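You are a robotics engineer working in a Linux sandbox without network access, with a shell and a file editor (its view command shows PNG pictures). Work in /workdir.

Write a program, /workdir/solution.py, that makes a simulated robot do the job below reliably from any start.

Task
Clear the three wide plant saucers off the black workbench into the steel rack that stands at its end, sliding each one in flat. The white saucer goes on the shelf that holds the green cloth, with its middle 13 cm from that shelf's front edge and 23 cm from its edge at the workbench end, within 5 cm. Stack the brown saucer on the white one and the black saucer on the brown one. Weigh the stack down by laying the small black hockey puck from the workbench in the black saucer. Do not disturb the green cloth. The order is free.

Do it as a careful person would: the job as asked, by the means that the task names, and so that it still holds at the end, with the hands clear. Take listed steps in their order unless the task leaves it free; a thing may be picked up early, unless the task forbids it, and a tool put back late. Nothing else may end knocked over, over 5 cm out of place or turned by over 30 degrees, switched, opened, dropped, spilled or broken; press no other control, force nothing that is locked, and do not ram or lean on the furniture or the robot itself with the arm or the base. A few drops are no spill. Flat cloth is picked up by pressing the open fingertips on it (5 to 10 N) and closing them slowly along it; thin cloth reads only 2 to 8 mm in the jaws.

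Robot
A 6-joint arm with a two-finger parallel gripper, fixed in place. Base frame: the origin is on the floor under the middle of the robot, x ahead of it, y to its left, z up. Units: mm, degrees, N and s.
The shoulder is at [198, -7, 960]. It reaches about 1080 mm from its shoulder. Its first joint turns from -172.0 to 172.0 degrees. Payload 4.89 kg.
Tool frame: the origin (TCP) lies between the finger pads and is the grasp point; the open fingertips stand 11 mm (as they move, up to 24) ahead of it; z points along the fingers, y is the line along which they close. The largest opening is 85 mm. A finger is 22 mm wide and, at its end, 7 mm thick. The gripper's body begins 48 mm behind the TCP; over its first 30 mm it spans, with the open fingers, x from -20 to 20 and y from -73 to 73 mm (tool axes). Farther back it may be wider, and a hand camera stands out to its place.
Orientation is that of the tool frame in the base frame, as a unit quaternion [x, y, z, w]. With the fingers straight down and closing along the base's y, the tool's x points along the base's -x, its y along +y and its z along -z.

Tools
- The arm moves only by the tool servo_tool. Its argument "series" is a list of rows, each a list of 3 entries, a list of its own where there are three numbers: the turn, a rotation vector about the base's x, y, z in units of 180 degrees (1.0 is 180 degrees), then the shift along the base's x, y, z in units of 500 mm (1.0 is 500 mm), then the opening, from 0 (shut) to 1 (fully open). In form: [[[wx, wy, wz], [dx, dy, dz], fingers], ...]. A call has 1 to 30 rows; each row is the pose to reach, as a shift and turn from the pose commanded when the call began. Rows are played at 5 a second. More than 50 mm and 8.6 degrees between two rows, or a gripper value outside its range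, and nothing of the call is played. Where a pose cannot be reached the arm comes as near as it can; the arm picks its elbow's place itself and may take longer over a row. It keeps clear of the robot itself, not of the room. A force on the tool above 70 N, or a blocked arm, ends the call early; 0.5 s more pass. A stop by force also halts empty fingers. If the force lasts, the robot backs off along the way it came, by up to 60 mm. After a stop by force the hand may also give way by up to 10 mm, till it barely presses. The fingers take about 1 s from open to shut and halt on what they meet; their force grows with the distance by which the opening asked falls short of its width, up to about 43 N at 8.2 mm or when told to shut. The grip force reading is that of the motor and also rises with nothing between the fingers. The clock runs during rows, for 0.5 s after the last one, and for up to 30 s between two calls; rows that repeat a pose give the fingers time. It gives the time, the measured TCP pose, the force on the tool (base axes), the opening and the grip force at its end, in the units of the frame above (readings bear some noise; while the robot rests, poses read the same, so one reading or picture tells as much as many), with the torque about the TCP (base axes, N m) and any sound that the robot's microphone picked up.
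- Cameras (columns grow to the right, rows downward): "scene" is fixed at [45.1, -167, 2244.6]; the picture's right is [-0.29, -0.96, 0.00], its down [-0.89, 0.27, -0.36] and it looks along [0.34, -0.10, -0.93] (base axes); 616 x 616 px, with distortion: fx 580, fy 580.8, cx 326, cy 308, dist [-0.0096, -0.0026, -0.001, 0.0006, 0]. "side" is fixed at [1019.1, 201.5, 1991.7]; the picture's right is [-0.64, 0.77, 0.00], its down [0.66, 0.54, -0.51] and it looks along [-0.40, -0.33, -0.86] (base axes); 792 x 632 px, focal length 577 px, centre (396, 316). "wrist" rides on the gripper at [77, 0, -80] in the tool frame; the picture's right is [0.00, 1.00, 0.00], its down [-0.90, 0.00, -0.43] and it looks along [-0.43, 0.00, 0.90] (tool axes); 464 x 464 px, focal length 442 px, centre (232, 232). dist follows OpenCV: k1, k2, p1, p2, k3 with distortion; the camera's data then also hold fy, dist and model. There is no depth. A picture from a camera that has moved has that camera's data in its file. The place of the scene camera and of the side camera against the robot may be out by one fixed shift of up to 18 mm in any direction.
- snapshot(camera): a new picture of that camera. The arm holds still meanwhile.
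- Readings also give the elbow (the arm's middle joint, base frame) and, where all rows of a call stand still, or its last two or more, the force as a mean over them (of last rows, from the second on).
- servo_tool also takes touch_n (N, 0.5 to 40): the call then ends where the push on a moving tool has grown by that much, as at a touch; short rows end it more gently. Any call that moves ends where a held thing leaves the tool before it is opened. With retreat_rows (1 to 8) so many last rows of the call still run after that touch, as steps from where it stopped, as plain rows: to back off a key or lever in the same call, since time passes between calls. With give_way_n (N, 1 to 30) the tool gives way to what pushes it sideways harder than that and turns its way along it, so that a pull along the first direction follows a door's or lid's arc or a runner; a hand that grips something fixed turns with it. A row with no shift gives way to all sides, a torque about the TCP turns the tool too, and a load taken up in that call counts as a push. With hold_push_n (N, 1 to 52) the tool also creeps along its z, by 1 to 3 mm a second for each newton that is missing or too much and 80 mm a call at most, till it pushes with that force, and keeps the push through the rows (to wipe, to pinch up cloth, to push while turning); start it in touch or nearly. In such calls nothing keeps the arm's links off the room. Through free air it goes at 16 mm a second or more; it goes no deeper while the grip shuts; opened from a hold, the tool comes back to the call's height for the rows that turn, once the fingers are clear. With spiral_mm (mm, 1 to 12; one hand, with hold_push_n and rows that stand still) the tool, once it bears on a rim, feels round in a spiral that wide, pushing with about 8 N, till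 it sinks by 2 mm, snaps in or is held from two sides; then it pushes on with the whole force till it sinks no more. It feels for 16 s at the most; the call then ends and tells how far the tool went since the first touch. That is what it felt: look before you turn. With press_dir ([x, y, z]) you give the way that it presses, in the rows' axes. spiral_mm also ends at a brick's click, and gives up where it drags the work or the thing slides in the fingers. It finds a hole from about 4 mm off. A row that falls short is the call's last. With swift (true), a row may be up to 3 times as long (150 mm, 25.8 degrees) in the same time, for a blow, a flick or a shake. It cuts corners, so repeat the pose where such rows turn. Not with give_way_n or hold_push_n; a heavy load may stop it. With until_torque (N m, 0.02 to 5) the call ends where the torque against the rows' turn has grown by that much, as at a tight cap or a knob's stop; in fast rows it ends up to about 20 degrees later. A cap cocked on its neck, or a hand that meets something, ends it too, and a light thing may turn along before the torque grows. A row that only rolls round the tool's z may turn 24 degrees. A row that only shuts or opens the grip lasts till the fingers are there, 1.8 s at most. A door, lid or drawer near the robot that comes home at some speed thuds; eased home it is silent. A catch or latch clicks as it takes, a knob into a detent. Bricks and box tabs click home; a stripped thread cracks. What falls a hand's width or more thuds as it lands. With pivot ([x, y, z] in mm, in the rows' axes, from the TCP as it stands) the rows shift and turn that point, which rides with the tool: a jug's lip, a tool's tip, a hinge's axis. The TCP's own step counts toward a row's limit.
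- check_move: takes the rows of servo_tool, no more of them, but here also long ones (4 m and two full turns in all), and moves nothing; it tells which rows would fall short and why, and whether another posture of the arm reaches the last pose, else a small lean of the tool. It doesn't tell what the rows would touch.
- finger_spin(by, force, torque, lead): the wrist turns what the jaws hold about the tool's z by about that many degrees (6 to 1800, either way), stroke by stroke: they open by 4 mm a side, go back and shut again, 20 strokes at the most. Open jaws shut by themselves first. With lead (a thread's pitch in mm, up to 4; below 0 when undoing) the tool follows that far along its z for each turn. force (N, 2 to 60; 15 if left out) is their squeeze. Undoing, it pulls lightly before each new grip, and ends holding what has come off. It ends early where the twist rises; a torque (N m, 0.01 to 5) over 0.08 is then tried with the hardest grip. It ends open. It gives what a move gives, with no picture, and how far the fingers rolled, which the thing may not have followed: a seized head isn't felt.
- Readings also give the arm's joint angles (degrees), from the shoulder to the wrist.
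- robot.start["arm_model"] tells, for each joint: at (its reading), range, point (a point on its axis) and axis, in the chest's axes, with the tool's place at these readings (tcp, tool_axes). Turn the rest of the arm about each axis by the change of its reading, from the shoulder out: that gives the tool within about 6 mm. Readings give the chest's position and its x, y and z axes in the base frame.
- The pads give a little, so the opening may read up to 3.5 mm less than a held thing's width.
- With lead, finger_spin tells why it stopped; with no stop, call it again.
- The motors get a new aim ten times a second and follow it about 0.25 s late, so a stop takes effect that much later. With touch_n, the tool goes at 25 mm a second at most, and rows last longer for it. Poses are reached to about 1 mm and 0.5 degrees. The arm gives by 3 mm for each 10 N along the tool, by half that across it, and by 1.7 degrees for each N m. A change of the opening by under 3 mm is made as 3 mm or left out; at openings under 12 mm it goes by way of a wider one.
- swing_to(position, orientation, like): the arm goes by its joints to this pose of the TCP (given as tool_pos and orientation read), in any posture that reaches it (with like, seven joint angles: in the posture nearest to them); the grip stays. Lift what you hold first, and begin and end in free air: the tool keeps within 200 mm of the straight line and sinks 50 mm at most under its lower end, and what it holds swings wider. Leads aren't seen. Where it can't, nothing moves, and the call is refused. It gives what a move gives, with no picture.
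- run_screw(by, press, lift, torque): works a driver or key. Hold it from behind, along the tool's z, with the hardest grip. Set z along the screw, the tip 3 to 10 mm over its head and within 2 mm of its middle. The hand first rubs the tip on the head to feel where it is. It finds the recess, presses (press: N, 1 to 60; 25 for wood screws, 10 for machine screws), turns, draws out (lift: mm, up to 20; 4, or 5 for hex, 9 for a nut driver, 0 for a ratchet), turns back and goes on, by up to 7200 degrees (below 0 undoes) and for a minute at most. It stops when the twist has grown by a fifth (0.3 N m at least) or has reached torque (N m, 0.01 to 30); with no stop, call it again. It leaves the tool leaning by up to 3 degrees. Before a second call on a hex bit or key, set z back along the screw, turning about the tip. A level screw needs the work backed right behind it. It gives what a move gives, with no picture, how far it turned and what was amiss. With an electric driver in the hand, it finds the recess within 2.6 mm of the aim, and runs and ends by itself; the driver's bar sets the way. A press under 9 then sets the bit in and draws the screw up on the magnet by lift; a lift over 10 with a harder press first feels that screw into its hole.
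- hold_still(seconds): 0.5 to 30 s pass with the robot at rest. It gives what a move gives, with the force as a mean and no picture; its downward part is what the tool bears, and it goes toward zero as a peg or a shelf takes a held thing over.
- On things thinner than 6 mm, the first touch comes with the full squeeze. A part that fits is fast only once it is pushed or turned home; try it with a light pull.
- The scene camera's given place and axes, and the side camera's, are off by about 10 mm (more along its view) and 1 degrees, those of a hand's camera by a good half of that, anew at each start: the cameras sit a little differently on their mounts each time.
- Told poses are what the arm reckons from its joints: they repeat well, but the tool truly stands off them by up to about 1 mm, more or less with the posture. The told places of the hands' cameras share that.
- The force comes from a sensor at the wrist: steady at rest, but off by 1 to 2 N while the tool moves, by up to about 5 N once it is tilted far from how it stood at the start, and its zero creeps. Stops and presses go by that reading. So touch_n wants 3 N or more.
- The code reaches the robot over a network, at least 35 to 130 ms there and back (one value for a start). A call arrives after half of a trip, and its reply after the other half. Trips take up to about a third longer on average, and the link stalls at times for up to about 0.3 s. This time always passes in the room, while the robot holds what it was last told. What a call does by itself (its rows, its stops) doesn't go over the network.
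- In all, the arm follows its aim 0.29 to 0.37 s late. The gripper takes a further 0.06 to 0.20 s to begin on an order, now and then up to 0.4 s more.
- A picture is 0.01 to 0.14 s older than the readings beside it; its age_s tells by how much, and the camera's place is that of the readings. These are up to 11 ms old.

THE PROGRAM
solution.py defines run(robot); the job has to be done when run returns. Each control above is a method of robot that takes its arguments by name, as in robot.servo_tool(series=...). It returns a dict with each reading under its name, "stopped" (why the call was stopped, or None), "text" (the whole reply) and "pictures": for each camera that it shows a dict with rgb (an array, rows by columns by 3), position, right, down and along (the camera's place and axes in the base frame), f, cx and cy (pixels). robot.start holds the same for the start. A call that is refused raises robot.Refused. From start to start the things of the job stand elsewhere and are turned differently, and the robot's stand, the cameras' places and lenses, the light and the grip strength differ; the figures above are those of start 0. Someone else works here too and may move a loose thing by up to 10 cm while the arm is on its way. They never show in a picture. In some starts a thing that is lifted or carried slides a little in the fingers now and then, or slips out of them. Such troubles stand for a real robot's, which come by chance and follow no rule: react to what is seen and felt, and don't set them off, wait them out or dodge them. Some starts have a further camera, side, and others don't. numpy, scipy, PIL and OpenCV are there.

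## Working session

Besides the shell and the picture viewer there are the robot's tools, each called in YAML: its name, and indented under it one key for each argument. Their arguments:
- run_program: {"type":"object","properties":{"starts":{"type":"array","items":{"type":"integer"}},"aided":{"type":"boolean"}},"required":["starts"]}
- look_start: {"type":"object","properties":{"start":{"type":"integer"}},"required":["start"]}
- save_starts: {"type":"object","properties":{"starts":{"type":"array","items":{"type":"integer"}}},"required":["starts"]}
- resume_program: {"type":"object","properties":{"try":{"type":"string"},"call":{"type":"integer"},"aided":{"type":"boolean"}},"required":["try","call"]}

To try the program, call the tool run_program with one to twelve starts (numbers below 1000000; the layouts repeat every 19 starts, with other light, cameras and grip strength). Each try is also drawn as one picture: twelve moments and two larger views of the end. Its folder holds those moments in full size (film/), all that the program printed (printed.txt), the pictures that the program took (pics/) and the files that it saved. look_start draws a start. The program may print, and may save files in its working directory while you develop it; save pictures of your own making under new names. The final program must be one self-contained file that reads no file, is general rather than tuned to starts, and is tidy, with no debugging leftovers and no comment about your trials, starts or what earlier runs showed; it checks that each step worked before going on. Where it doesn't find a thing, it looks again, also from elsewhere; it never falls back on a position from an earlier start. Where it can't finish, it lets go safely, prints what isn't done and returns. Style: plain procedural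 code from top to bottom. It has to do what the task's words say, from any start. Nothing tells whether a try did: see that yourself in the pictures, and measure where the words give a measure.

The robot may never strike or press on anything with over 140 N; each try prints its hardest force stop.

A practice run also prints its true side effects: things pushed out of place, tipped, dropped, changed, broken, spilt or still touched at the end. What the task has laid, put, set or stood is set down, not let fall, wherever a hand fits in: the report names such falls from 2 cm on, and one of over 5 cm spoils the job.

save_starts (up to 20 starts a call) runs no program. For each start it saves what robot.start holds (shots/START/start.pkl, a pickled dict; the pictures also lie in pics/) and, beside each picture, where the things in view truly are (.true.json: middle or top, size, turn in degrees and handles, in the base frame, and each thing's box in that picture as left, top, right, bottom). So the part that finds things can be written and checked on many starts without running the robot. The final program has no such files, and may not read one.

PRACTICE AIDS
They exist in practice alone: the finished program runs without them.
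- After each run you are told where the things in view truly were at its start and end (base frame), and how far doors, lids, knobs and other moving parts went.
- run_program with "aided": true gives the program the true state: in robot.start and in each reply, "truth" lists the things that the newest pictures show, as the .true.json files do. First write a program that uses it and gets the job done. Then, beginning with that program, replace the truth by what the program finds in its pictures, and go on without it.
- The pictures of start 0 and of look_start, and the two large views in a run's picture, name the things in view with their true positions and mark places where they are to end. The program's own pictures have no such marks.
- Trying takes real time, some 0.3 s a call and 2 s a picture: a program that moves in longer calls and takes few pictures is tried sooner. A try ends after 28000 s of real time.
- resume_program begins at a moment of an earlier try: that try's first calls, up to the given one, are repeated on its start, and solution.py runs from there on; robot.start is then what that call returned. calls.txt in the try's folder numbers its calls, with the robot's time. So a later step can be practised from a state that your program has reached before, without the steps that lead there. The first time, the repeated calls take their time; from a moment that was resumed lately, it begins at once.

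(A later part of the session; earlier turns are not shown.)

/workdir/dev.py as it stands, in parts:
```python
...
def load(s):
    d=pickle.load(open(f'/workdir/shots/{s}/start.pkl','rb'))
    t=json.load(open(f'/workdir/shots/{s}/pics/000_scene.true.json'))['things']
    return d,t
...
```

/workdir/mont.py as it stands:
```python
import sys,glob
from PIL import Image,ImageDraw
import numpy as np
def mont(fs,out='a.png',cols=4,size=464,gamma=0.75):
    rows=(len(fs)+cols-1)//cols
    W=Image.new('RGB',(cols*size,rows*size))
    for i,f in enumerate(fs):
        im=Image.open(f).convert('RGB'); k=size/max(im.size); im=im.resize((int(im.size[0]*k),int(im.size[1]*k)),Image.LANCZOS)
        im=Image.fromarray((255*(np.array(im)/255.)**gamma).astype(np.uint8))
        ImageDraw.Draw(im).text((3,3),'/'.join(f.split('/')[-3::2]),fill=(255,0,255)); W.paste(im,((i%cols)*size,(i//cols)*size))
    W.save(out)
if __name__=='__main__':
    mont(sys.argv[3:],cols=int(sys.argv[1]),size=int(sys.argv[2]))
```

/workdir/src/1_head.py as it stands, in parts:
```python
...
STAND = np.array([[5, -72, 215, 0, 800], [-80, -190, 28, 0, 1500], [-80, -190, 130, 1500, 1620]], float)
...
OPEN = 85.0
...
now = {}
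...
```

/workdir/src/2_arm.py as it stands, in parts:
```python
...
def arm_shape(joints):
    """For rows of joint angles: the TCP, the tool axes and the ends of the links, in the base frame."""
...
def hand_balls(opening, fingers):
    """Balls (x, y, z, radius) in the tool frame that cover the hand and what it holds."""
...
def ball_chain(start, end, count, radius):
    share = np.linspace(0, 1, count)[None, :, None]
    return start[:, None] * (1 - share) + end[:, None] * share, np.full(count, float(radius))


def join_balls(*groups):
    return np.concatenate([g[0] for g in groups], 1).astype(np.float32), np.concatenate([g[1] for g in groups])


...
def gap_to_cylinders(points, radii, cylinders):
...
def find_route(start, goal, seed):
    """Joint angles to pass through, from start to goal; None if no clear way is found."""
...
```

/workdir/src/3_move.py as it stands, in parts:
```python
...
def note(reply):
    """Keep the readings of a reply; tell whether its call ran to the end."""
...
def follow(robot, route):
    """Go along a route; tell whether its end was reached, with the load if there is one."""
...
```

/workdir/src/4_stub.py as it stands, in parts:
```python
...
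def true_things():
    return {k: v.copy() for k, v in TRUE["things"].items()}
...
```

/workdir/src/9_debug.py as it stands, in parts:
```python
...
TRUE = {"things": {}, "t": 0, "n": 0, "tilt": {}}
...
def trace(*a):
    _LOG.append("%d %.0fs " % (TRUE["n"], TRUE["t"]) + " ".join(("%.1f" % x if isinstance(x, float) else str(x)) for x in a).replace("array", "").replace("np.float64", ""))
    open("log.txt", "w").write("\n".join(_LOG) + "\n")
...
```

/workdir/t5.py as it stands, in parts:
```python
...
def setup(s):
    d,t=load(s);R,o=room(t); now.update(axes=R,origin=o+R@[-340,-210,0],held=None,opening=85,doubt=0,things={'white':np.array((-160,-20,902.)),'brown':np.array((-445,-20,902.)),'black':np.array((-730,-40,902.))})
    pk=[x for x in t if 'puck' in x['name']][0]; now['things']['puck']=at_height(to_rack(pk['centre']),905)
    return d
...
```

run_program:
  starts: [30,19,26,21,24,35]
  aided: true

```text
start 30: the program ran to its end; ended at 84 s after 31 calls; force stops 0; side effects: plant saucer is still touched; picture: runs/011_start30/film.png
truly, at the start (base frame, mm): plant saucer middle [417.0, -219.0, 891.0], turned 45.0 degrees; car care rack third shelf top [226.0, -735.0, 980.0], turned -135.0 degrees; plant saucer middle [619.0, -18.0, 891.0], turned 45.0 degrees; plant saucer middle [806.0, 198.0, 891.0], turned 45.0 degrees; hockey puck middle [770.0, -322.0, 893.0], turned 151.0 degrees; glass cloth middle [120.0, -824.0, 983.0], its own corners [[116.0, -959.0, 983.0], [251.0, -832.0, 984.0], [125.0, -696.0, 983.0], [-10.0, -822.0, 983.0]], 100% lying open
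truly, at the end (base frame, mm): plant saucer middle [479.0, 155.0, 1142.0], turned 111.0 degrees; car care rack third shelf top [226.0, -735.0, 980.0], turned -135.0 degrees; plant saucer middle [619.0, -18.0, 891.0], turned 45.0 degrees; plant saucer middle [806.0, 198.0, 891.0], turned 45.0 degrees; hockey puck middle [770.0, -322.0, 893.0], turned 151.0 degrees; glass cloth middle [120.0, -824.0, 983.0], its own corners [[116.0, -959.0, 983.0], [251.0, -832.0, 984.0], [125.0, -696.0, 983.0], [-10.0, -822.0, 983.0]], 100% lying open
truly, parts that move: glove dryer switch turns from 0 (shut) to 50 (open) degrees: -0 at the start, -0 to -0 on the way, -0 at the end; tube patches drawer slides from 0 (shut) to 105 (open) mm: 0 at the start, 0 to 0 on the way, 0 at the end

start 19: the program ran to its end; ended at 408 s after 166 calls; force stops 0; side effects: none; picture: runs/011_start19/film.png
truly, at the start (base frame, mm): plant saucer middle [417.0, -361.0, 891.0], turned 45.0 degrees; car care rack third shelf top [226.0, -877.0, 980.0], turned -135.0 degrees; plant saucer middle [619.0, -159.0, 891.0], turned 45.0 degrees; plant saucer middle [806.0, 56.0, 891.0], turned 45.0 degrees; hockey puck middle [719.0, -438.0, 893.0], turned -155.0 degrees; glass cloth middle [120.0, -965.0, 983.0], its own corners [[116.0, -1100.0, 983.0], [251.0, -973.0, 984.0], [125.0, -837.0, 983.0], [-10.0, -964.0, 983.0]], 100% lying open; cable ends drawer middle [766.0, -536.0, 1240.0], slid to 0.0 (shut 0.0, open 105.0); tube patches drawer middle [821.0, -480.0, 1240.0], slid to 0.0 (shut 0.0, open 105.0); spoke nuts drawer middle [766.0, -536.0, 1294.0], slid to 0.0 (shut 0.0, open 105.0); staples drawer middle [821.0, -480.0, 1294.0], slid to 0.0 (shut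 0.0, open 105.0); glove dryer switch middle [469.0, -505.0, 916.0], turned to -0.0 degrees (shut 0.0, open 50.0); reflectors drawer middle [710.0, -592.0, 1240.0], slid to 0.0 (shut 0.0, open 105.0); rack bolts drawer middle [877.0, -424.0, 1240.0], slid to 0.0 (shut 0.0, open 105.0); coin cells drawer middle [766.0, -536.0, 1348.0], slid to 0.0 (shut 0.0, open 105.0); cable clips drawer middle [821.0, -480.0, 1348.0], slid to 0.0 (shut 0.0, open 105.0); chain links drawer middle [710.0, -592.0, 1294.0], slid to 0.0 (shut 0.0, open 105.0)
truly, at the end (base frame, mm): plant saucer middle [246.0, -744.0, 991.0], turned 32.0 degrees; car care rack third shelf top [226.0, -877.0, 980.0], turned -135.0 degrees; plant saucer middle [249.0, -746.0, 1013.0], turned 13.0 degrees; plant saucer middle [249.0, -745.0, 1035.0], turned -2.0 degrees; hockey puck middle [249.0, -746.0, 1059.0], turned -150.0 degrees; glass cloth middle [120.0, -965.0, 983.0], its own corners [[116.0, -1100.0, 983.0], [251.0, -973.0, 984.0], [125.0, -837.0, 983.0], [-10.0, -964.0, 983.0]], 100% lying open; car towel middle [318.0, -769.0, 1371.0], its own corners [[367.0, -956.0, 1363.0], [373.0, -953.0, 1369.0], [379.0, -947.0, 1376.0], [358.0, -945.0, 1380.0]], 26% lying open
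truly, parts that move: cable ends drawer slides from 0 (shut) to 105 (open) mm: 0 at the start, 0 to 0 on the way, 0 at the end; tube patches drawer slides from 0 (shut) to 105 (open) mm: 0 at the start, 0 to 0 on the way, 0 at the end; spoke nuts drawer slides from 0 (shut) to 105 (open) mm: 0 at the start, 0 to 0 on the way, 0 at the end; staples drawer slides from 0 (shut) to 105 (open) mm: 0 at the start, 0 to 0 on the way, 0 at the end; glove dryer switch turns from 0 (shut) to 50 (open) degrees: -0 at the start, -0 to -0 on the way, -0 at the end; reflectors drawer slides from 0 (shut) to 105 (open) mm: 0 at the start, 0 to 0 on the way, 0 at the end; rack bolts drawer slides from 0 (shut) to 105 (open) mm: 0 at the start, 0 to 0 on the way, 0 at the end; coin cells drawer slides from 0 (shut) to 105 (open) mm: 0 at the start, 0 to 0 on the way, 0 at the end

start 26: the program ran to its end; ended at 452 s after 177 calls; force stops 0; side effects: none; picture: runs/011_start26/film.png
truly, at the start (base frame, mm): plant saucer middle [346.0, -431.0, 891.0], turned 45.0 degrees; car care rack third shelf top [155.0, -948.0, 980.0], turned -135.0 degrees; plant saucer middle [548.0, -230.0, 891.0], turned 45.0 degrees; plant saucer middle [735.0, -14.0, 891.0], turned 45.0 degrees; hockey puck middle [662.0, -494.0, 893.0], turned -92.0 degrees; glass cloth middle [49.0, -1036.0, 983.0], its own corners [[46.0, -1171.0, 983.0], [181.0, -1044.0, 984.0], [54.0, -908.0, 983.0], [-81.0, -1034.0, 983.0]], 100% lying open; glove dryer switch middle [399.0, -576.0, 916.0], turned to -0.0 degrees (shut 0.0, open 50.0); car towel middle [248.0, -840.0, 1371.0], its own corners [[297.0, -1027.0, 1363.0], [302.0, -1024.0, 1369.0], [309.0, -1018.0, 1376.0],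 [287.0, -1015.0, 1380.0]], 26% lying open
truly, at the end (base frame, mm): plant saucer middle [177.0, -814.0, 991.0], turned 45.0 degrees; car care rack third shelf top [155.0, -948.0, 980.0], turned -135.0 degrees; plant saucer middle [178.0, -815.0, 1013.0], turned 4.0 degrees; plant saucer middle [178.0, -813.0, 1035.0], turned -3.0 degrees; hockey puck middle [180.0, -815.0, 1059.0], turned -78.0 degrees; glass cloth middle [49.0, -1036.0, 983.0], its own corners [[46.0, -1171.0, 983.0], [181.0, -1044.0, 984.0], [54.0, -908.0, 983.0], [-81.0, -1034.0, 983.0]], 100% lying open; car towel middle [248.0, -840.0, 1371.0], its own corners [[297.0, -1027.0, 1363.0], [302.0, -1024.0, 1369.0], [309.0, -1018.0, 1376.0], [287.0, -1015.0, 1380.0]], 26% lying open; glove dryer switch middle [399.0, -576.0, 916.0], turned to -0.0 degrees (shut 0.0, open 50.0)
truly, parts that move: glove dryer switch turns from 0 (shut) to 50 (open) degrees: -0 at the start, -0 to -0 on the way, -0 at the end; tube patches drawer slides from 0 (shut) to 105 (open) mm: 0 at the start, 0 to 0 on the way, 0 at the end; staples drawer slides from 0 (shut) to 105 (open) mm: 0 at the start, 0 to 0 on the way, 0 at the end; rack bolts drawer slides from 0 (shut) to 105 (open) mm: 0 at the start, 0 to 0 on the way, 0 at the end; spoke nuts drawer slides from 0 (shut) to 105 (open) mm: 0 at the start, 0 to 0 on the way, 0 at the end; cable ends drawer slides from 0 (shut) to 105 (open) mm: 0 at the start, 0 to 0 on the way, 0 at the end; cable clips drawer slides from 0 (shut) to 105 (open) mm: 0 at the start, 0 to 0 on the way, 0 at the end; coin cells drawer slides from 0 (shut) to 105 (open) mm: 0 at the start, 0 to 0 on the way, 0 at the end

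start 21: the program ran to its end; ended at 443 s after 172 calls; force stops 0; side effects: none; picture: runs/011_start21/film.png
truly, at the start (base frame, mm): plant saucer middle [417.0, -431.0, 891.0], turned 45.0 degrees; car care rack third shelf top [226.0, -948.0, 980.0], turned -135.0 degrees; plant saucer middle [619.0, -230.0, 891.0], turned 45.0 degrees; plant saucer middle [806.0, -14.0, 891.0], turned 45.0 degrees; hockey puck middle [700.0, -495.0, 893.0], turned -5.0 degrees; glass cloth middle [120.0, -1036.0, 983.0], its own corners [[117.0, -1171.0, 983.0], [252.0, -1044.0, 984.0], [125.0, -908.0, 983.0], [-10.0, -1034.0, 983.0]], 100% lying open; glove dryer switch middle [469.0, -575.0, 916.0], turned to -0.0 degrees (shut 0.0, open 50.0); cable ends drawer middle [766.0, -607.0, 1240.0], slid to 0.0 (shut 0.0, open 105.0); glove dryer middle [585.0, -613.0, 917.0], turned -135.0 degrees; tube patches drawer middle [822.0, -551.0, 1240.0], slid to 0.0 (shut 0.0, open 105.0); spoke nuts drawer middle [766.0, -607.0, 1294.0], slid to 0.0 (shut 0.0, open 105.0); reflectors drawer middle [710.0, -662.0, 1240.0], slid to 0.0 (shut 0.0, open 105.0); staples drawer middle [822.0, -551.0, 1294.0], slid to 0.0 (shut 0.0, open 105.0)
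truly, at the end (base frame, mm): plant saucer middle [249.0, -817.0, 991.0], turned 37.0 degrees; car care rack third shelf top [226.0, -948.0, 980.0], turned -135.0 degrees; plant saucer middle [251.0, -816.0, 1013.0], turned 11.0 degrees; plant saucer middle [252.0, -814.0, 1035.0], turned 8.0 degrees; hockey puck middle [255.0, -814.0, 1059.0], turned 29.0 degrees; glass cloth middle [120.0, -1036.0, 983.0], its own corners [[117.0, -1171.0, 983.0], [252.0, -1044.0, 984.0], [125.0, -908.0, 983.0], [-10.0, -1034.0, 983.0]], 100% lying open; car towel middle [319.0, -840.0, 1371.0], its own corners [[367.0, -1027.0, 1363.0], [373.0, -1024.0, 1369.0], [380.0, -1018.0, 1376.0], [358.0, -1015.0, 1380.0]], 26% lying open
truly, parts that move: glove dryer switch turns from 0 (shut) to 50 (open) degrees: -0 at the start, -0 to -0 on the way, -0 at the end; cable ends drawer slides from 0 (shut) to 105 (open) mm: 0 at the start, 0 to 0 on the way, 0 at the end; tube patches drawer slides from 0 (shut) to 105 (open) mm: 0 at the start, 0 to 0 on the way, 0 at the end; spoke nuts drawer slides from 0 (shut) to 105 (open) mm: 0 at the start, 0 to 0 on the way, 0 at the end; reflectors drawer slides from 0 (shut) to 105 (open) mm: 0 at the start, 0 to 0 on the way, 0 at the end; staples drawer slides from 0 (shut) to 105 (open) mm: 0 at the start, 0 to 0 on the way, 0 at the end; spent cells drawer slides from 0 (shut) to 105 (open) mm: 0 at the start, 0 to 0 on the way, 0 at the end; relays drawer slides from 0 (shut) to 105 (open) mm: 0 at the start, 0 to 0 on the way, 0 at the end

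start 24: the program ran to its end; ended at 387 s after 150 calls; force stops 0; side effects: none; picture: runs/011_start24/film.png
truly, at the start (base frame, mm): plant saucer middle [431.0, 417.0, 891.0], turned 135.0 degrees; car care rack third shelf top [948.0, 226.0, 980.0], turned -45.0 degrees; plant saucer middle [230.0, 619.0, 891.0], turned 135.0 degrees; plant saucer middle [14.0, 806.0, 891.0], turned 135.0 degrees; hockey puck middle [501.0, 808.0, 893.0], turned -16.0 degrees; glass cloth middle [1036.0, 120.0, 983.0], its own corners [[1171.0, 117.0, 983.0], [1044.0, 252.0, 984.0], [908.0, 125.0, 983.0], [1034.0, -10.0, 983.0]], 100% lying open; car towel middle [840.0, 319.0, 1371.0], its own corners [[1027.0, 367.0, 1363.0], [1024.0, 373.0, 1369.0], [1018.0, 380.0, 1376.0], [1015.0, 358.0, 1380.0]], 26% lying open
truly, at the end (base frame, mm): plant saucer middle [816.0, 253.0, 991.0], turned 141.0 degrees; car care rack third shelf top [948.0, 226.0, 980.0], turned -45.0 degrees; plant saucer middle [820.0, 253.0, 1013.0], turned 123.0 degrees; plant saucer middle [818.0, 258.0, 1035.0], turned 117.0 degrees; hockey puck middle [819.0, 258.0, 1059.0], turned -19.0 degrees; glass cloth middle [1036.0, 120.0, 983.0], its own corners [[1171.0, 117.0, 983.0], [1044.0, 252.0, 984.0], [908.0, 125.0, 983.0], [1034.0, -10.0, 983.0]], 100% lying open; car towel middle [840.0, 319.0, 1371.0], its own corners [[1027.0, 367.0, 1363.0], [1024.0, 373.0, 1369.0], [1018.0, 380.0, 1376.0], [1015.0, 358.0, 1380.0]], 26% lying open
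truly, parts that move: orange wire nuts drawer slides from 0 (shut) to 105 (open) mm: 0 at the start, 0 to 0 on the way, 0 at the end; grey wire nuts drawer slides from 0 (shut) to 105 (open) mm: 0 at the start, 0 to 0 on the way, 0 at the end; battery nuts drawer slides from 0 (shut) to 105 (open) mm: 0 at the start, 0 to 0 on the way, 0 at the end; ground screws drawer slides from 0 (shut) to 105 (open) mm: 0 at the start, 0 to 0 on the way, 0 at the end; glove dryer switch turns from 0 (shut) to 50 (open) degrees: -0 at the start, -0 to -0 on the way, -0 at the end; inflator switch turns from 0 (shut) to 50 (open) degrees: -0 at the start, -0 to -0 on the way, -0 at the end; battery charger switch turns from 0 (shut) to 50 (open) degrees: -0 at the start, -0 to -0 on the way, -0 at the end; tube patches drawer slides from 0 (shut) to 105 (open) mm: 0 at the start, 0 to 0 on the way, 0 at the end

start 35: the program ran to its end; ended at 376 s after 149 calls; force stops 0; side effects: none; picture: runs/011_start35/film.png
truly, at the start (base frame, mm): plant saucer middle [600.0, -60.0, 891.0], turned 90.0 degrees; car care rack third shelf top [830.0, -560.0, 980.0], turned -90.0 degrees; plant saucer middle [600.0, 225.0, 891.0], turned 90.0 degrees; plant saucer middle [580.0, 510.0, 891.0], turned 90.0 degrees; hockey puck middle [877.0, 89.0, 893.0], turned -4.0 degrees; glass cloth middle [818.0, -697.0, 983.0], its own corners [[911.0, -795.0, 983.0], [916.0, -610.0, 984.0], [730.0, -603.0, 983.0], [725.0, -788.0, 983.0]], 100% lying open
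truly, at the end (base frame, mm): plant saucer middle [753.0, -453.0, 991.0], turned 105.0 degrees; car care rack third shelf top [830.0, -560.0, 980.0], turned -90.0 degrees; plant saucer middle [751.0, -453.0, 1013.0], turned 75.0 degrees; plant saucer middle [751.0, -448.0, 1035.0], turned 74.0 degrees; hockey puck middle [752.0, -448.0, 1059.0], turned 7.0 degrees; glass cloth middle [818.0, -697.0, 983.0], its own corners [[911.0, -795.0, 983.0], [916.0, -610.0, 984.0], [730.0, -603.0, 983.0], [725.0, -788.0, 983.0]], 100% lying open; car towel middle [819.0, -418.0, 1371.0], its own corners [[986.0, -516.0, 1363.0], [988.0, -510.0, 1369.0], [989.0, -501.0, 1376.0], [971.0, -514.0, 1380.0]], 26% lying open
truly, parts that move: battery nuts drawer slides from 0 (shut) to 105 (open) mm: 0 at the start, 0 to 0 on the way, 0 at the end; coin cells drawer slides from 0 (shut) to 105 (open) mm: 0 at the start, 0 to 0 on the way, 0 at the end; valve caps drawer slides from 0 (shut) to 105 (open) mm: 0 at the start, 0 to 0 on the way, 0 at the end; toggles drawer slides from 0 (shut) to 105 (open) mm: 0 at the start, 0 to 0 on the way, 0 at the end; orange wire nuts drawer slides from 0 (shut) to 105 (open) mm: 0 at the start, 0 to 0 on the way, 0 at the end; red wire nuts drawer slides from 0 (shut) to 105 (open) mm: 0 at the start, 0 to 0 on the way, 0 at the end; spoke nuts drawer slides from 0 (shut) to 105 (open) mm: 0 at the start, 0 to 0 on the way, 0 at the end; chain links drawer slides from 0 (shut) to 105 (open) mm: 0 at the start, 0 to 0 on the way, 0 at the end
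```

```bash
cd /workdir; for d in $(ls -d runs/*/ | tail -6); do echo == $d; grep -E 'NO LOOK|refused|off route|no route|STUCK|FAILED|END|#tilt|#in hand|#stopped|puck landed|None|seated False' $d/log.txt | cut -c1-170 | head -12; grep '#moved' $d/log.txt | awk '{printf "%s:%s ", $1,$4} END{print ""}'; done
```

```text
== runs/011_start19/
72 177s   #in hand brown servo_tool [  0.5   0.1 121.6] -> [ -7.2   0.5 121.2] at [  69.2 -224.9 1113. ] tilt 0 w 21.9 None
155 385s   #tilt puck servo_tool 11 at [ -50.3  -85.6 1095.5] rel [-11.2  -0.4   4.8] w 67.2
155 385s   #in hand puck servo_tool [-6.9  0.1  3.6] -> [-11.2  -0.4   4.8] at [ -50.3  -85.6 1095.5] tilt 11 w 67.2 None
161 397s puck landed [ 0.7  0.1 14.7] 67.5
166 408s END {'white': [232, 130, 1002], 'brown': [231, 134, 1024], 'black': [230, 133, 1046], 'puck': [231, 134, 1072]} cpu 18.4
20:white 47:white 59:brown 88:brown 101:black 129:black 130:black 140:black 162:puck 
== runs/011_start21/
166 428s puck landed [-0.5 -0.2  0.9] 68.4
172 443s END {'white': [231, 134, 1002], 'brown': [229, 134, 1024], 'black': [227, 134, 1046], 'puck': [225, 136, 1072]} cpu 17.5
20:white 46:white 58:brown 65:brown 67:brown 78:brown 105:brown 118:black 145:black 
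== runs/011_start24/
72 186s   #in hand brown servo_tool [ -0.6  -1.2 120.7] -> [ -5.9   0.4 120.8] at [ -63.1 -191.6  972. ] tilt 1 w 22.0 None
146 378s puck landed [-0.2 -0.2  1.5] 67.9
150 387s END {'white': [228, 136, 1002], 'brown': [230, 139, 1024], 'black': [225, 141, 1046], 'puck': [226, 141, 1072]} cpu 13.6
21:white 48:white 60:brown 87:brown 99:black 126:black 
== runs/011_start26/
55 138s push white [ 192.9  133.6 1002. ] [ 230.  130. 1002.] None
100 247s push brown [ 221.9   69.3 1024. ] [ 229.7  130.8 1024. ] None
170 432s puck landed [-0.4 -0.1  0.7] 68.9
177 452s END {'white': [230, 131, 1002], 'brown': [230, 132, 1024], 'black': [228, 131, 1046], 'puck': [228, 134, 1072]} cpu 20.8
21:white 48:white 62:white 77:brown 108:brown 123:black 150:black 161:puck 
== runs/011_start30/
6 14s cal None
10 24s NO LOOK
16 37s NO LOOK
25 70s off route True [ 30.9 -45.5 136.9   1.4 -85.6  90. ] [ 27.4 -41.3 138.6   7.2 -93.8  89.8] 21.8
27 75s refused [ 22.6 -51.7 138.9  -2.3 -90.4  90.1] [ 12.6 -76.9 138.6 -28.4 -85.1  90. ] it found no way there; nothing moved
27 75s off route False [ 12.6 -76.9 138.6 -28.4 -85.1  90. ] [ 22.6 -51.7 138.9  -2.3 -90.4  90.1] 21.8
29 79s refused [  1.5 -50.6 138.9  -2.  -88.1  90.1] [  2.8 -78.  140.4 -27.6 -78.7  90. ] it found no way there; nothing moved
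29 79s off route False [  2.8 -78.  140.4 -27.6 -78.7  90. ] [  1.5 -50.6 138.9  -2.  -88.1  90.1] 21.8
31 84s refused [  0.  -52.1 139.   -3.  -86.6  89.9] [ -8.  -76.2 140.9 -25.3 -83.1  90. ] it found no way there; nothing moved
31 84s off route False [ -8.  -76.2 140.9 -25.3 -83.1  90. ] [  0.  -52.1 139.   -3.  -86.6  89.9] 21.8
31 84s STUCK
31 84s END {'white': [-469, -241, 1153], 'brown': [-445, -19, 902], 'black': [-730, -40, 902], 'puck': [-337, 303, 906]} cpu 16.0
15:white 
== runs/011_start35/
145 368s puck landed [ 0.3 -0.1  1.1] 68.8
149 376s END {'white': [233, 133, 1002], 'brown': [233, 131, 1024], 'black': [228, 131, 1046], 'puck': [228, 132, 1072]} cpu 13.4
20:white 47:white 59:brown 85:white 85:brown 98:black 124:black 
```

```bash
cd /workdir && awk '$1>=58 && $1<=84' runs/011_start21/log.txt | cut -c1-190; echo; awk '$1>=33 && $1<=66' runs/011_start26/log.txt | cut -c1-190; echo;  awk '$1>=80 && $1<=86' runs/011_start35/log.txt | cut -c1-190; echo; awk '$1>=150' runs/011_start19/log.txt | cut -c1-190; grep -h "puck" runs/011_start26/log.txt | cut -c1-190
```

```text
58 144s   #moved brown servo_tool [-445.6  -19.8  902. ] -> [-446.3  -44.6  902. ] tilt 0 hand [-448.   -75.1  925.5]
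62 152s pinch brown [-445.6  -45.3  902. ] (([-445.6,  -45.3,  902. ]), (90.0), (90.0))
65 163s   #moved brown servo_tool [-445.6  -45.3  902. ] -> [-389.    -7.1  902. ] tilt 0 hand [-445.9 -220.6  890.8]
67 169s   #moved brown servo_tool [-389.    -7.1  902. ] -> [-389.    -4.3  902. ] tilt 0 hand [-445.8 -166.   891.3]
67 169s pinched [-0.2  0.3  0.3] 0.0 [ -18.8   18.5  143.8   72.7 -116.2   89.3]
73 183s pinch brown [-389.    -4.3  902. ] (([-389. ,  -44.7,  902. ]), (87.0), (87.0))
76 191s drag touch [-0.1  0.1  0.6]
78 196s   #moved brown servo_tool [-389.    -4.3  902. ] -> [-388.3  -44.6  902. ] tilt 0 hand [-391.2  -75.6  925.4]
82 203s pinch brown [-388.3  -46.   902. ] (([-388.3,  -46. ,  902. ]), (87.0), (87.0))

38 95s landed [0.1 0.1 0.1] 42.0
45 110s push white [ 213.4   53.7 1002. ] [ 230.  130. 1002.] [ 0.7  0.5 -0.5]
48 120s   #moved white servo_tool [ 213.4   53.7 1002. ] -> [ 192.9  132.2 1002. ] tilt 0 hand [ 172.7 -118.  1010.7]
55 138s push white [ 192.9  133.6 1002. ] [ 230.  130. 1002.] None
60 151s drag touch [-0.4 -0.2  0.5]
62 155s   #moved white servo_tool [ 192.9  133.6 1002. ] -> [ 229.   130.1 1002. ] tilt 0 hand [ 249.2  113.  1023.3]

81 204s push brown [ 218.   82. 1024.] [ 232.  130. 1024.] [ 0.2  0.9 -0.3]
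85 218s   #moved white servo_tool [ 232.  130. 1002.] -> [ 233.  133. 1002.] tilt 0 hand [ 183.8  -26.7 1027.4]
85 218s   #moved brown servo_tool [ 218.   82. 1024.] -> [ 233.  130. 1024.] tilt 0 hand [ 183.8  -26.7 1027.4]

151 373s puck approach [ 0.2  0.4 -0.2] 70.0
155 385s   #tilt puck servo_tool 11 at [ -50.3  -85.6 1095.5] rel [-11.2  -0.4   4.8] w 67.2
155 385s   #in hand puck servo_tool [-6.9  0.1  3.6] -> [-11.2  -0.4   4.8] at [ -50.3  -85.6 1095.5] tilt 11 w 67.2 None
161 397s puck landed [ 0.7  0.1 14.7] 67.5
162 399s   #moved puck servo_tool [ 231.1  133.6 1079.5] -> [ 231.1  133.6 1071.5] tilt 0 hand [ 231.1  133.1 1079.9]
166 408s DONE
166 408s END {'white': [232, 130, 1002], 'brown': [231, 134, 1024], 'black': [230, 133, 1046], 'puck': [231, 134, 1072]} cpu 18.4
160 400s puck approach [-0.2  0.4 -0.6] 85.0
161 403s   #moved puck servo_tool [-339.5  247.5  905.5] -> [-339.5  250.3  905.5] tilt 0 hand [-339.7  247.5  900.4]
170 432s puck landed [-0.4 -0.1  0.7] 68.9
177 452s END {'white': [230, 131, 1002], 'brown': [230, 132, 1024], 'black': [228, 131, 1046], 'puck': [228, 134, 1072]} cpu 20.8
```

```bash
cd /workdir && cat > src/x_exp.py <<'E'

import re
def rows_for(steps):
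    tcp, axes, _ = arm_shape(steps)
    turns = (Rotation.from_matrix(axes) * now["turn"].inv()).as_rotvec(degrees=True)
    return [[(t / 180).tolist(), (s / 500).tolist(), now["opening"] / OPEN] for t, s in zip(turns, tcp - now["tcp"])]
def run(robot):
    now.update(held=None, opening=OPEN, things={}, doubt=0)
    note(robot.start)
    now["axes"], now["origin"] = TRUE["axes"], TRUE["origin"]
    now["things"] = true_things()
    out = []
    for home, end in ((np.array([-5, -15, 110, -10, -90, 60.]), 75), (np.array([-62, -15, 110, -10, -90, 60.]), -150)):
        if end < 0: home[0] = -5
        trace(follow(robot, find_route(now["joints"], home, 0)), now["joints"], arm_shape(now["joints"])[0][0] - now["tcp"])
        for j2, j3 in [(-41, 138), (-30, 140), (-20, 130), (-45, 115), (-37, 96), (-25, 90), (-15, 80), (-25, 70), (-10, 55), (0, 60), (0, 85), (10, 100), (10, 140), (-10, 110)]:
            a = np.array([-5 if end > 0 else -45, j2, j3, np.clip(j2 + j3 - 120, -55, 90), -90, 60]); b = a.copy(); b[0] = end
            steps = np.vstack([np.linspace(home, a, 4)[1:], np.linspace(a, b, 28)[1:]])
            t = robot.check_move(series=rows_for(steps))["text"]
            m = re.search(r"\(row (\d+): ([^;]*)", t)
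            k = int(m[1]) - 1 if m else None
            out.append((steps, k, m and m[2]))
            trace(j2, j3, k, m and steps[k][0], m and m[2][-20:])
    import pickle; pickle.dump(out, open("probe.pkl", "wb"))
E
cat src/1_head.py src/2_arm.py src/3_move.py src/4_stub.py src/5_job.py src/x_exp.py src/9_debug.py > solution.py
```

```text
(no output)
```

run_program:
  starts: [27]
  aided: true

```text
start 27: the program ran to its end; ended at 14 s after 32 calls; force stops 0; side effects: none; picture: runs/012_start27/film.png
truly, at the start (base frame, mm): plant saucer middle [382.0, -467.0, 891.0], turned 45.0 degrees; car care rack third shelf top [191.0, -983.0, 980.0], turned -135.0 degrees; plant saucer middle [583.0, -265.0, 891.0], turned 45.0 degrees; plant saucer middle [771.0, -50.0, 891.0], turned 45.0 degrees; hockey puck middle [654.0, -550.0, 893.0], turned 123.0 degrees; glass cloth middle [84.0, -1071.0, 983.0], its own corners [[81.0, -1206.0, 983.0], [216.0, -1079.0, 984.0], [89.0, -943.0, 983.0], [-46.0, -1070.0, 983.0]], 100% lying open
truly, at the end (base frame, mm): plant saucer middle [382.0, -467.0, 891.0], turned 45.0 degrees; car care rack third shelf top [191.0, -983.0, 980.0], turned -135.0 degrees; plant saucer middle [583.0, -265.0, 891.0], turned 45.0 degrees; plant saucer middle [771.0, -50.0, 891.0], turned 45.0 degrees; hockey puck middle [654.0, -550.0, 893.0], turned 123.0 degrees; glass cloth middle [84.0, -1071.0, 983.0], its own corners [[81.0, -1206.0, 983.0], [216.0, -1079.0, 984.0], [89.0, -943.0, 983.0], [-46.0, -1070.0, 983.0]], 100% lying open
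```

```bash
cd /workdir && cat > t8.py <<'E'
exec(open('t5.py').read().split("if __name__")[0])
import pickle,glob
np.set_printoptions(precision=1)
setup(8)
def parts(q):
    joints=np.array([q],float)
    tcp, axes, ends = arm_shape(joints)
    shoulder, elbow_out, elbow_in, wrist1, wrist2, wrist3 = ends
    balls = hand_balls(85, True)
    hand = tcp[:, None] + balls[:, :3] @ axes.transpose(0, 2, 1), balls[:, 3]
    upper = join_balls(ball_chain(shoulder, elbow_out, 8, 54), ball_chain(elbow_out, elbow_in, 3, 61))
    fore = ball_chain(elbow_in, wrist1, 9, 45)
    wrist = join_balls(ball_chain(wrist1 - 0.1 * (wrist2 - wrist1), wrist2, 4, 44), ball_chain(wrist2, wrist3, 3, 44))
    return ' | '.join(' '.join('%4d'%gap_to_cylinders(*g,[c])[0] for g in (upper,fore,wrist,hand)) for c in STAND[1:])
for steps,k,why in pickle.load(open(sorted(glob.glob('runs/*/probe.pkl'))[-1],'rb')):
    q=steps[-1] if k is None else (steps[k]+steps[max(k-1,0)])/2
    print(k,q[:3],parts(q),(why or '')[-18:])
print('stuck',parts([27.4,-41.3,138.6,7.2,-93.8,89.8]))
for q in ([8.5,-37,96,-31,-127,90],[2,-46,113,-23,-121,90],[12.6,-76.9,138.6,-28.4,-85.1,90]): print('refused',parts(q))
for s in (6,7,0): d=setup(s); q=np.delete(d['joint angles'],2); print('start',q,parts(q),arm_shape(q)[0][0]-d['tool_pos'])
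E
python3 t8.py; head -1 $(ls -d runs/*/ | tail -1)log.txt
```

```text
13 [ 26.1 -41.  138. ]   46   44  263  282 |  158  174  293  369 t the robot's body
14 [ 29.1 -30.  140. ]   16   32  309  314 |  110  126  352  419 t the robot's body
17 [ 38. -20. 130.]   19   35  374  364 |   79   95  380  424 t the robot's body
13 [ 26.1 -45.  115. ]   58   42  223  253 |  179  118  152  225 t the robot's body
13 [ 26.1 -37.   96. ]   35   43  235  267 |  139   57  133  181 t the robot's body
15 [ 32. -25.  90.]   12   28  331  328 |   93   69  229  235 t the robot's body
29 [ 73.5 -15.   80. ]   23   60  348  337 |   68   71  250  238 t the robot's body
15 [ 32. -25.  70.]   12   28  279  291 |   93   20  153  188 t the robot's body
None [ 75. -10.  55.]   57   92  340  328 |   61   64  234  221 
None [75.  0. 60.]  131  160  447  435 |   85  109  345  333 
None [75.  0. 85.]  131  160  490  479 |   85  109  419  406 
None [ 75.  10. 100.]  143  231  541  530 |  142  167  545  535 
None [ 75.  10. 140.]  143  231  370  358 |  142  167  540  575 
None [ 75. -10. 110.]   57   92  412  401 |   61   81  400  392 
26 [-136.4  -41.   138. ]  169   53   50  -16 |  379  219  223  311 t the robot's body
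20 [-113.1  -30.   140. ]  217   23   16   75 |  299  226  262  355 t the robot's body
19 [-109.2  -20.   130. ]  224    3   -7  118 |  224  174  230  320 t the robot's body
29 [-148.1  -45.   115. ]  143   98   79  -11 |  393   68   63  161 t the robot's body
13 [-85.8 -37.   96. ]  260  115  105  171 |  328   13    3  127 t the robot's body
11 [-78.1 -25.   90. ]  269  111  100  221 |  235    9   -2  151 t the robot's body
12 [-81.9 -15.   80. ]  238   99  109  227 |  175   -2    3  131 t the robot's body
16 [-97.5 -25.   70. ]  243  137  131  137 |  254  -12  -20   32 t the robot's body
14 [-89.7 -10.   55. ]  212  109  145  209 |  149  -25   -7  101 t the robot's body
15 [-93.6   0.   60. ]  150   62  134  203 |   98  -39   12  101 t the robot's body
21 [-116.9    0.    85. ]  148  -25   89  125 |   96   40   42  130 t the robot's body
20 [-113.1   10.   100. ]   78   -9  146  169 |   66   82  226  309 t the robot's body
19 [-109.2   10.   140. ]   80    3    6  132 |   66   82  416  502 t the robot's body
19 [-109.2  -10.   110. ]  219    4   35  133 |  155  108  145  235 t the robot's body
stuck   41   40  262  317 |  159  175  295  408
refused  106  101  222  305 |  150   65  120  223
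refused  160  120  197  291 |  211  114  123  262
refused  197   90  112  231 |  409  220  219  353
start [-88.4  -7.4  84.7  77.3  90.  -88.3]  195   79  126  262 |  134   16   32  196 [-0.2  0.3 -0.2]
start [-92.3  -1.1  71.7  70.6  90.  -92.4]  157   67  137  277 |  102  -12   34  202 [-0.  -0.1 -0.3]
start [-92.8   4.3  79.7  83.9  90.1 -92.8]  125   65  185  326 |   82   49  103  251 [ 0.5  0.  -0.3]
3 11s True [ -5.  -15.1 110.3  -9.4 -90.   59.8] [ 0.1  0.  -0.3]
```

```bash
cd /workdir && cat > t9.py <<'E'
exec(open('t5.py').read().split("if __name__")[0])
import pickle,glob
np.set_printoptions(precision=0)
setup(8)
def balls_of(q):
    tcp, axes, ends = arm_shape(np.array(q,float))
    shoulder, elbow_out, elbow_in, wrist1, wrist2, wrist3 = ends
    balls = hand_balls(85, True)
    hand = tcp[:, None] + balls[:, :3] @ axes.transpose(0, 2, 1), balls[:, 3]
    upper = join_balls(ball_chain(shoulder, elbow_out, 8, 54), ball_chain(elbow_out, elbow_in, 3, 61))
    fore = ball_chain(elbow_in, wrist1, 9, 45)
    wrist = join_balls(ball_chain(wrist1 - 0.1 * (wrist2 - wrist1), wrist2, 4, 44), ball_chain(wrist2, wrist3, 3, 44))
    return join_balls(upper,fore,wrist,hand)
lim,ok=[[27.4,-41.3,138.6,7.2,-93.8,89.8]],[]
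for steps,k,why in pickle.load(open(sorted(glob.glob('runs/*/probe.pkl'))[-1],'rb')):
    if k is None: ok.append(steps[-1])
    else: lim.append((steps[k]+steps[k-1])/2)
for s in range(19): d,_=load(s); ok.append(np.delete(d['joint angles'],2))
L,O=balls_of(lim),balls_of(ok)
def cyl(p): return [[p[0],p[1],p[2],0,p[6]+50],[p[3],p[4],p[5],p[6],1700]]
def res(p): return np.concatenate([gap_to_cylinders(L[0].astype(float),L[1],cyl(p))-35,np.minimum(gap_to_cylinders(O[0].astype(float),O[1],cyl(p))-35,0)])
best=None
rng=np.random.default_rng(0)
for i in range(40):
    r=least_squares(res,np.array([-80,-190,28,-80,-190,100,1500.])+rng.normal(0,25,7),loss='soft_l1',f_scale=5,diff_step=1e-3)
    if best is None or r.cost<best.cost: best=r
print(best.x,best.cost); print(res(best.x))
for q in ([8.5,-37,96,-31,-127,90],[2,-46,113,-23,-121,90]): print([gap_to_cylinders(*balls_of([q]),[c]) for c in cyl(best.x)])
E
python3 t9.py; python3 - <<'E'
import pickle
d=pickle.load(open('/workdir/shots/11/start.pkl','rb')); print([k for k in d]); 
E
python3 mont.py 3 600 shots/11/pics/000_scene.png $(ls shots/*/pics/000_side.png | head -2)
```

```text
[-115. -198.   15.   60. -106.  -58. 1414.] 582.2762954197461
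[ -3.   2.  -9.  16.  10.  -3.  -1.   9.  -1.  -5.  28.   3.  -7.   5.  12.   1. -12. -11.  -1. -21.  -5.   3.  13.   0.   0.   0.   0.   0.   0.   0.   0.   0.   0.   0.   0.  -1.   0.   0.   0.
   0.   0.   0.   0.   0.  -0.   0.   0.   0.]
[array([109.]), array([126.])]
[array([139.]), array([129.])]
['stopped', 'text', 'time_s', 'tool_pos', 'orientation', 'contact_force', 'moment', 'width', 'grip_force', 'joint angles', 'elbow', 'chest position', 'chest axes', 'pictures', 'arm_model']
```

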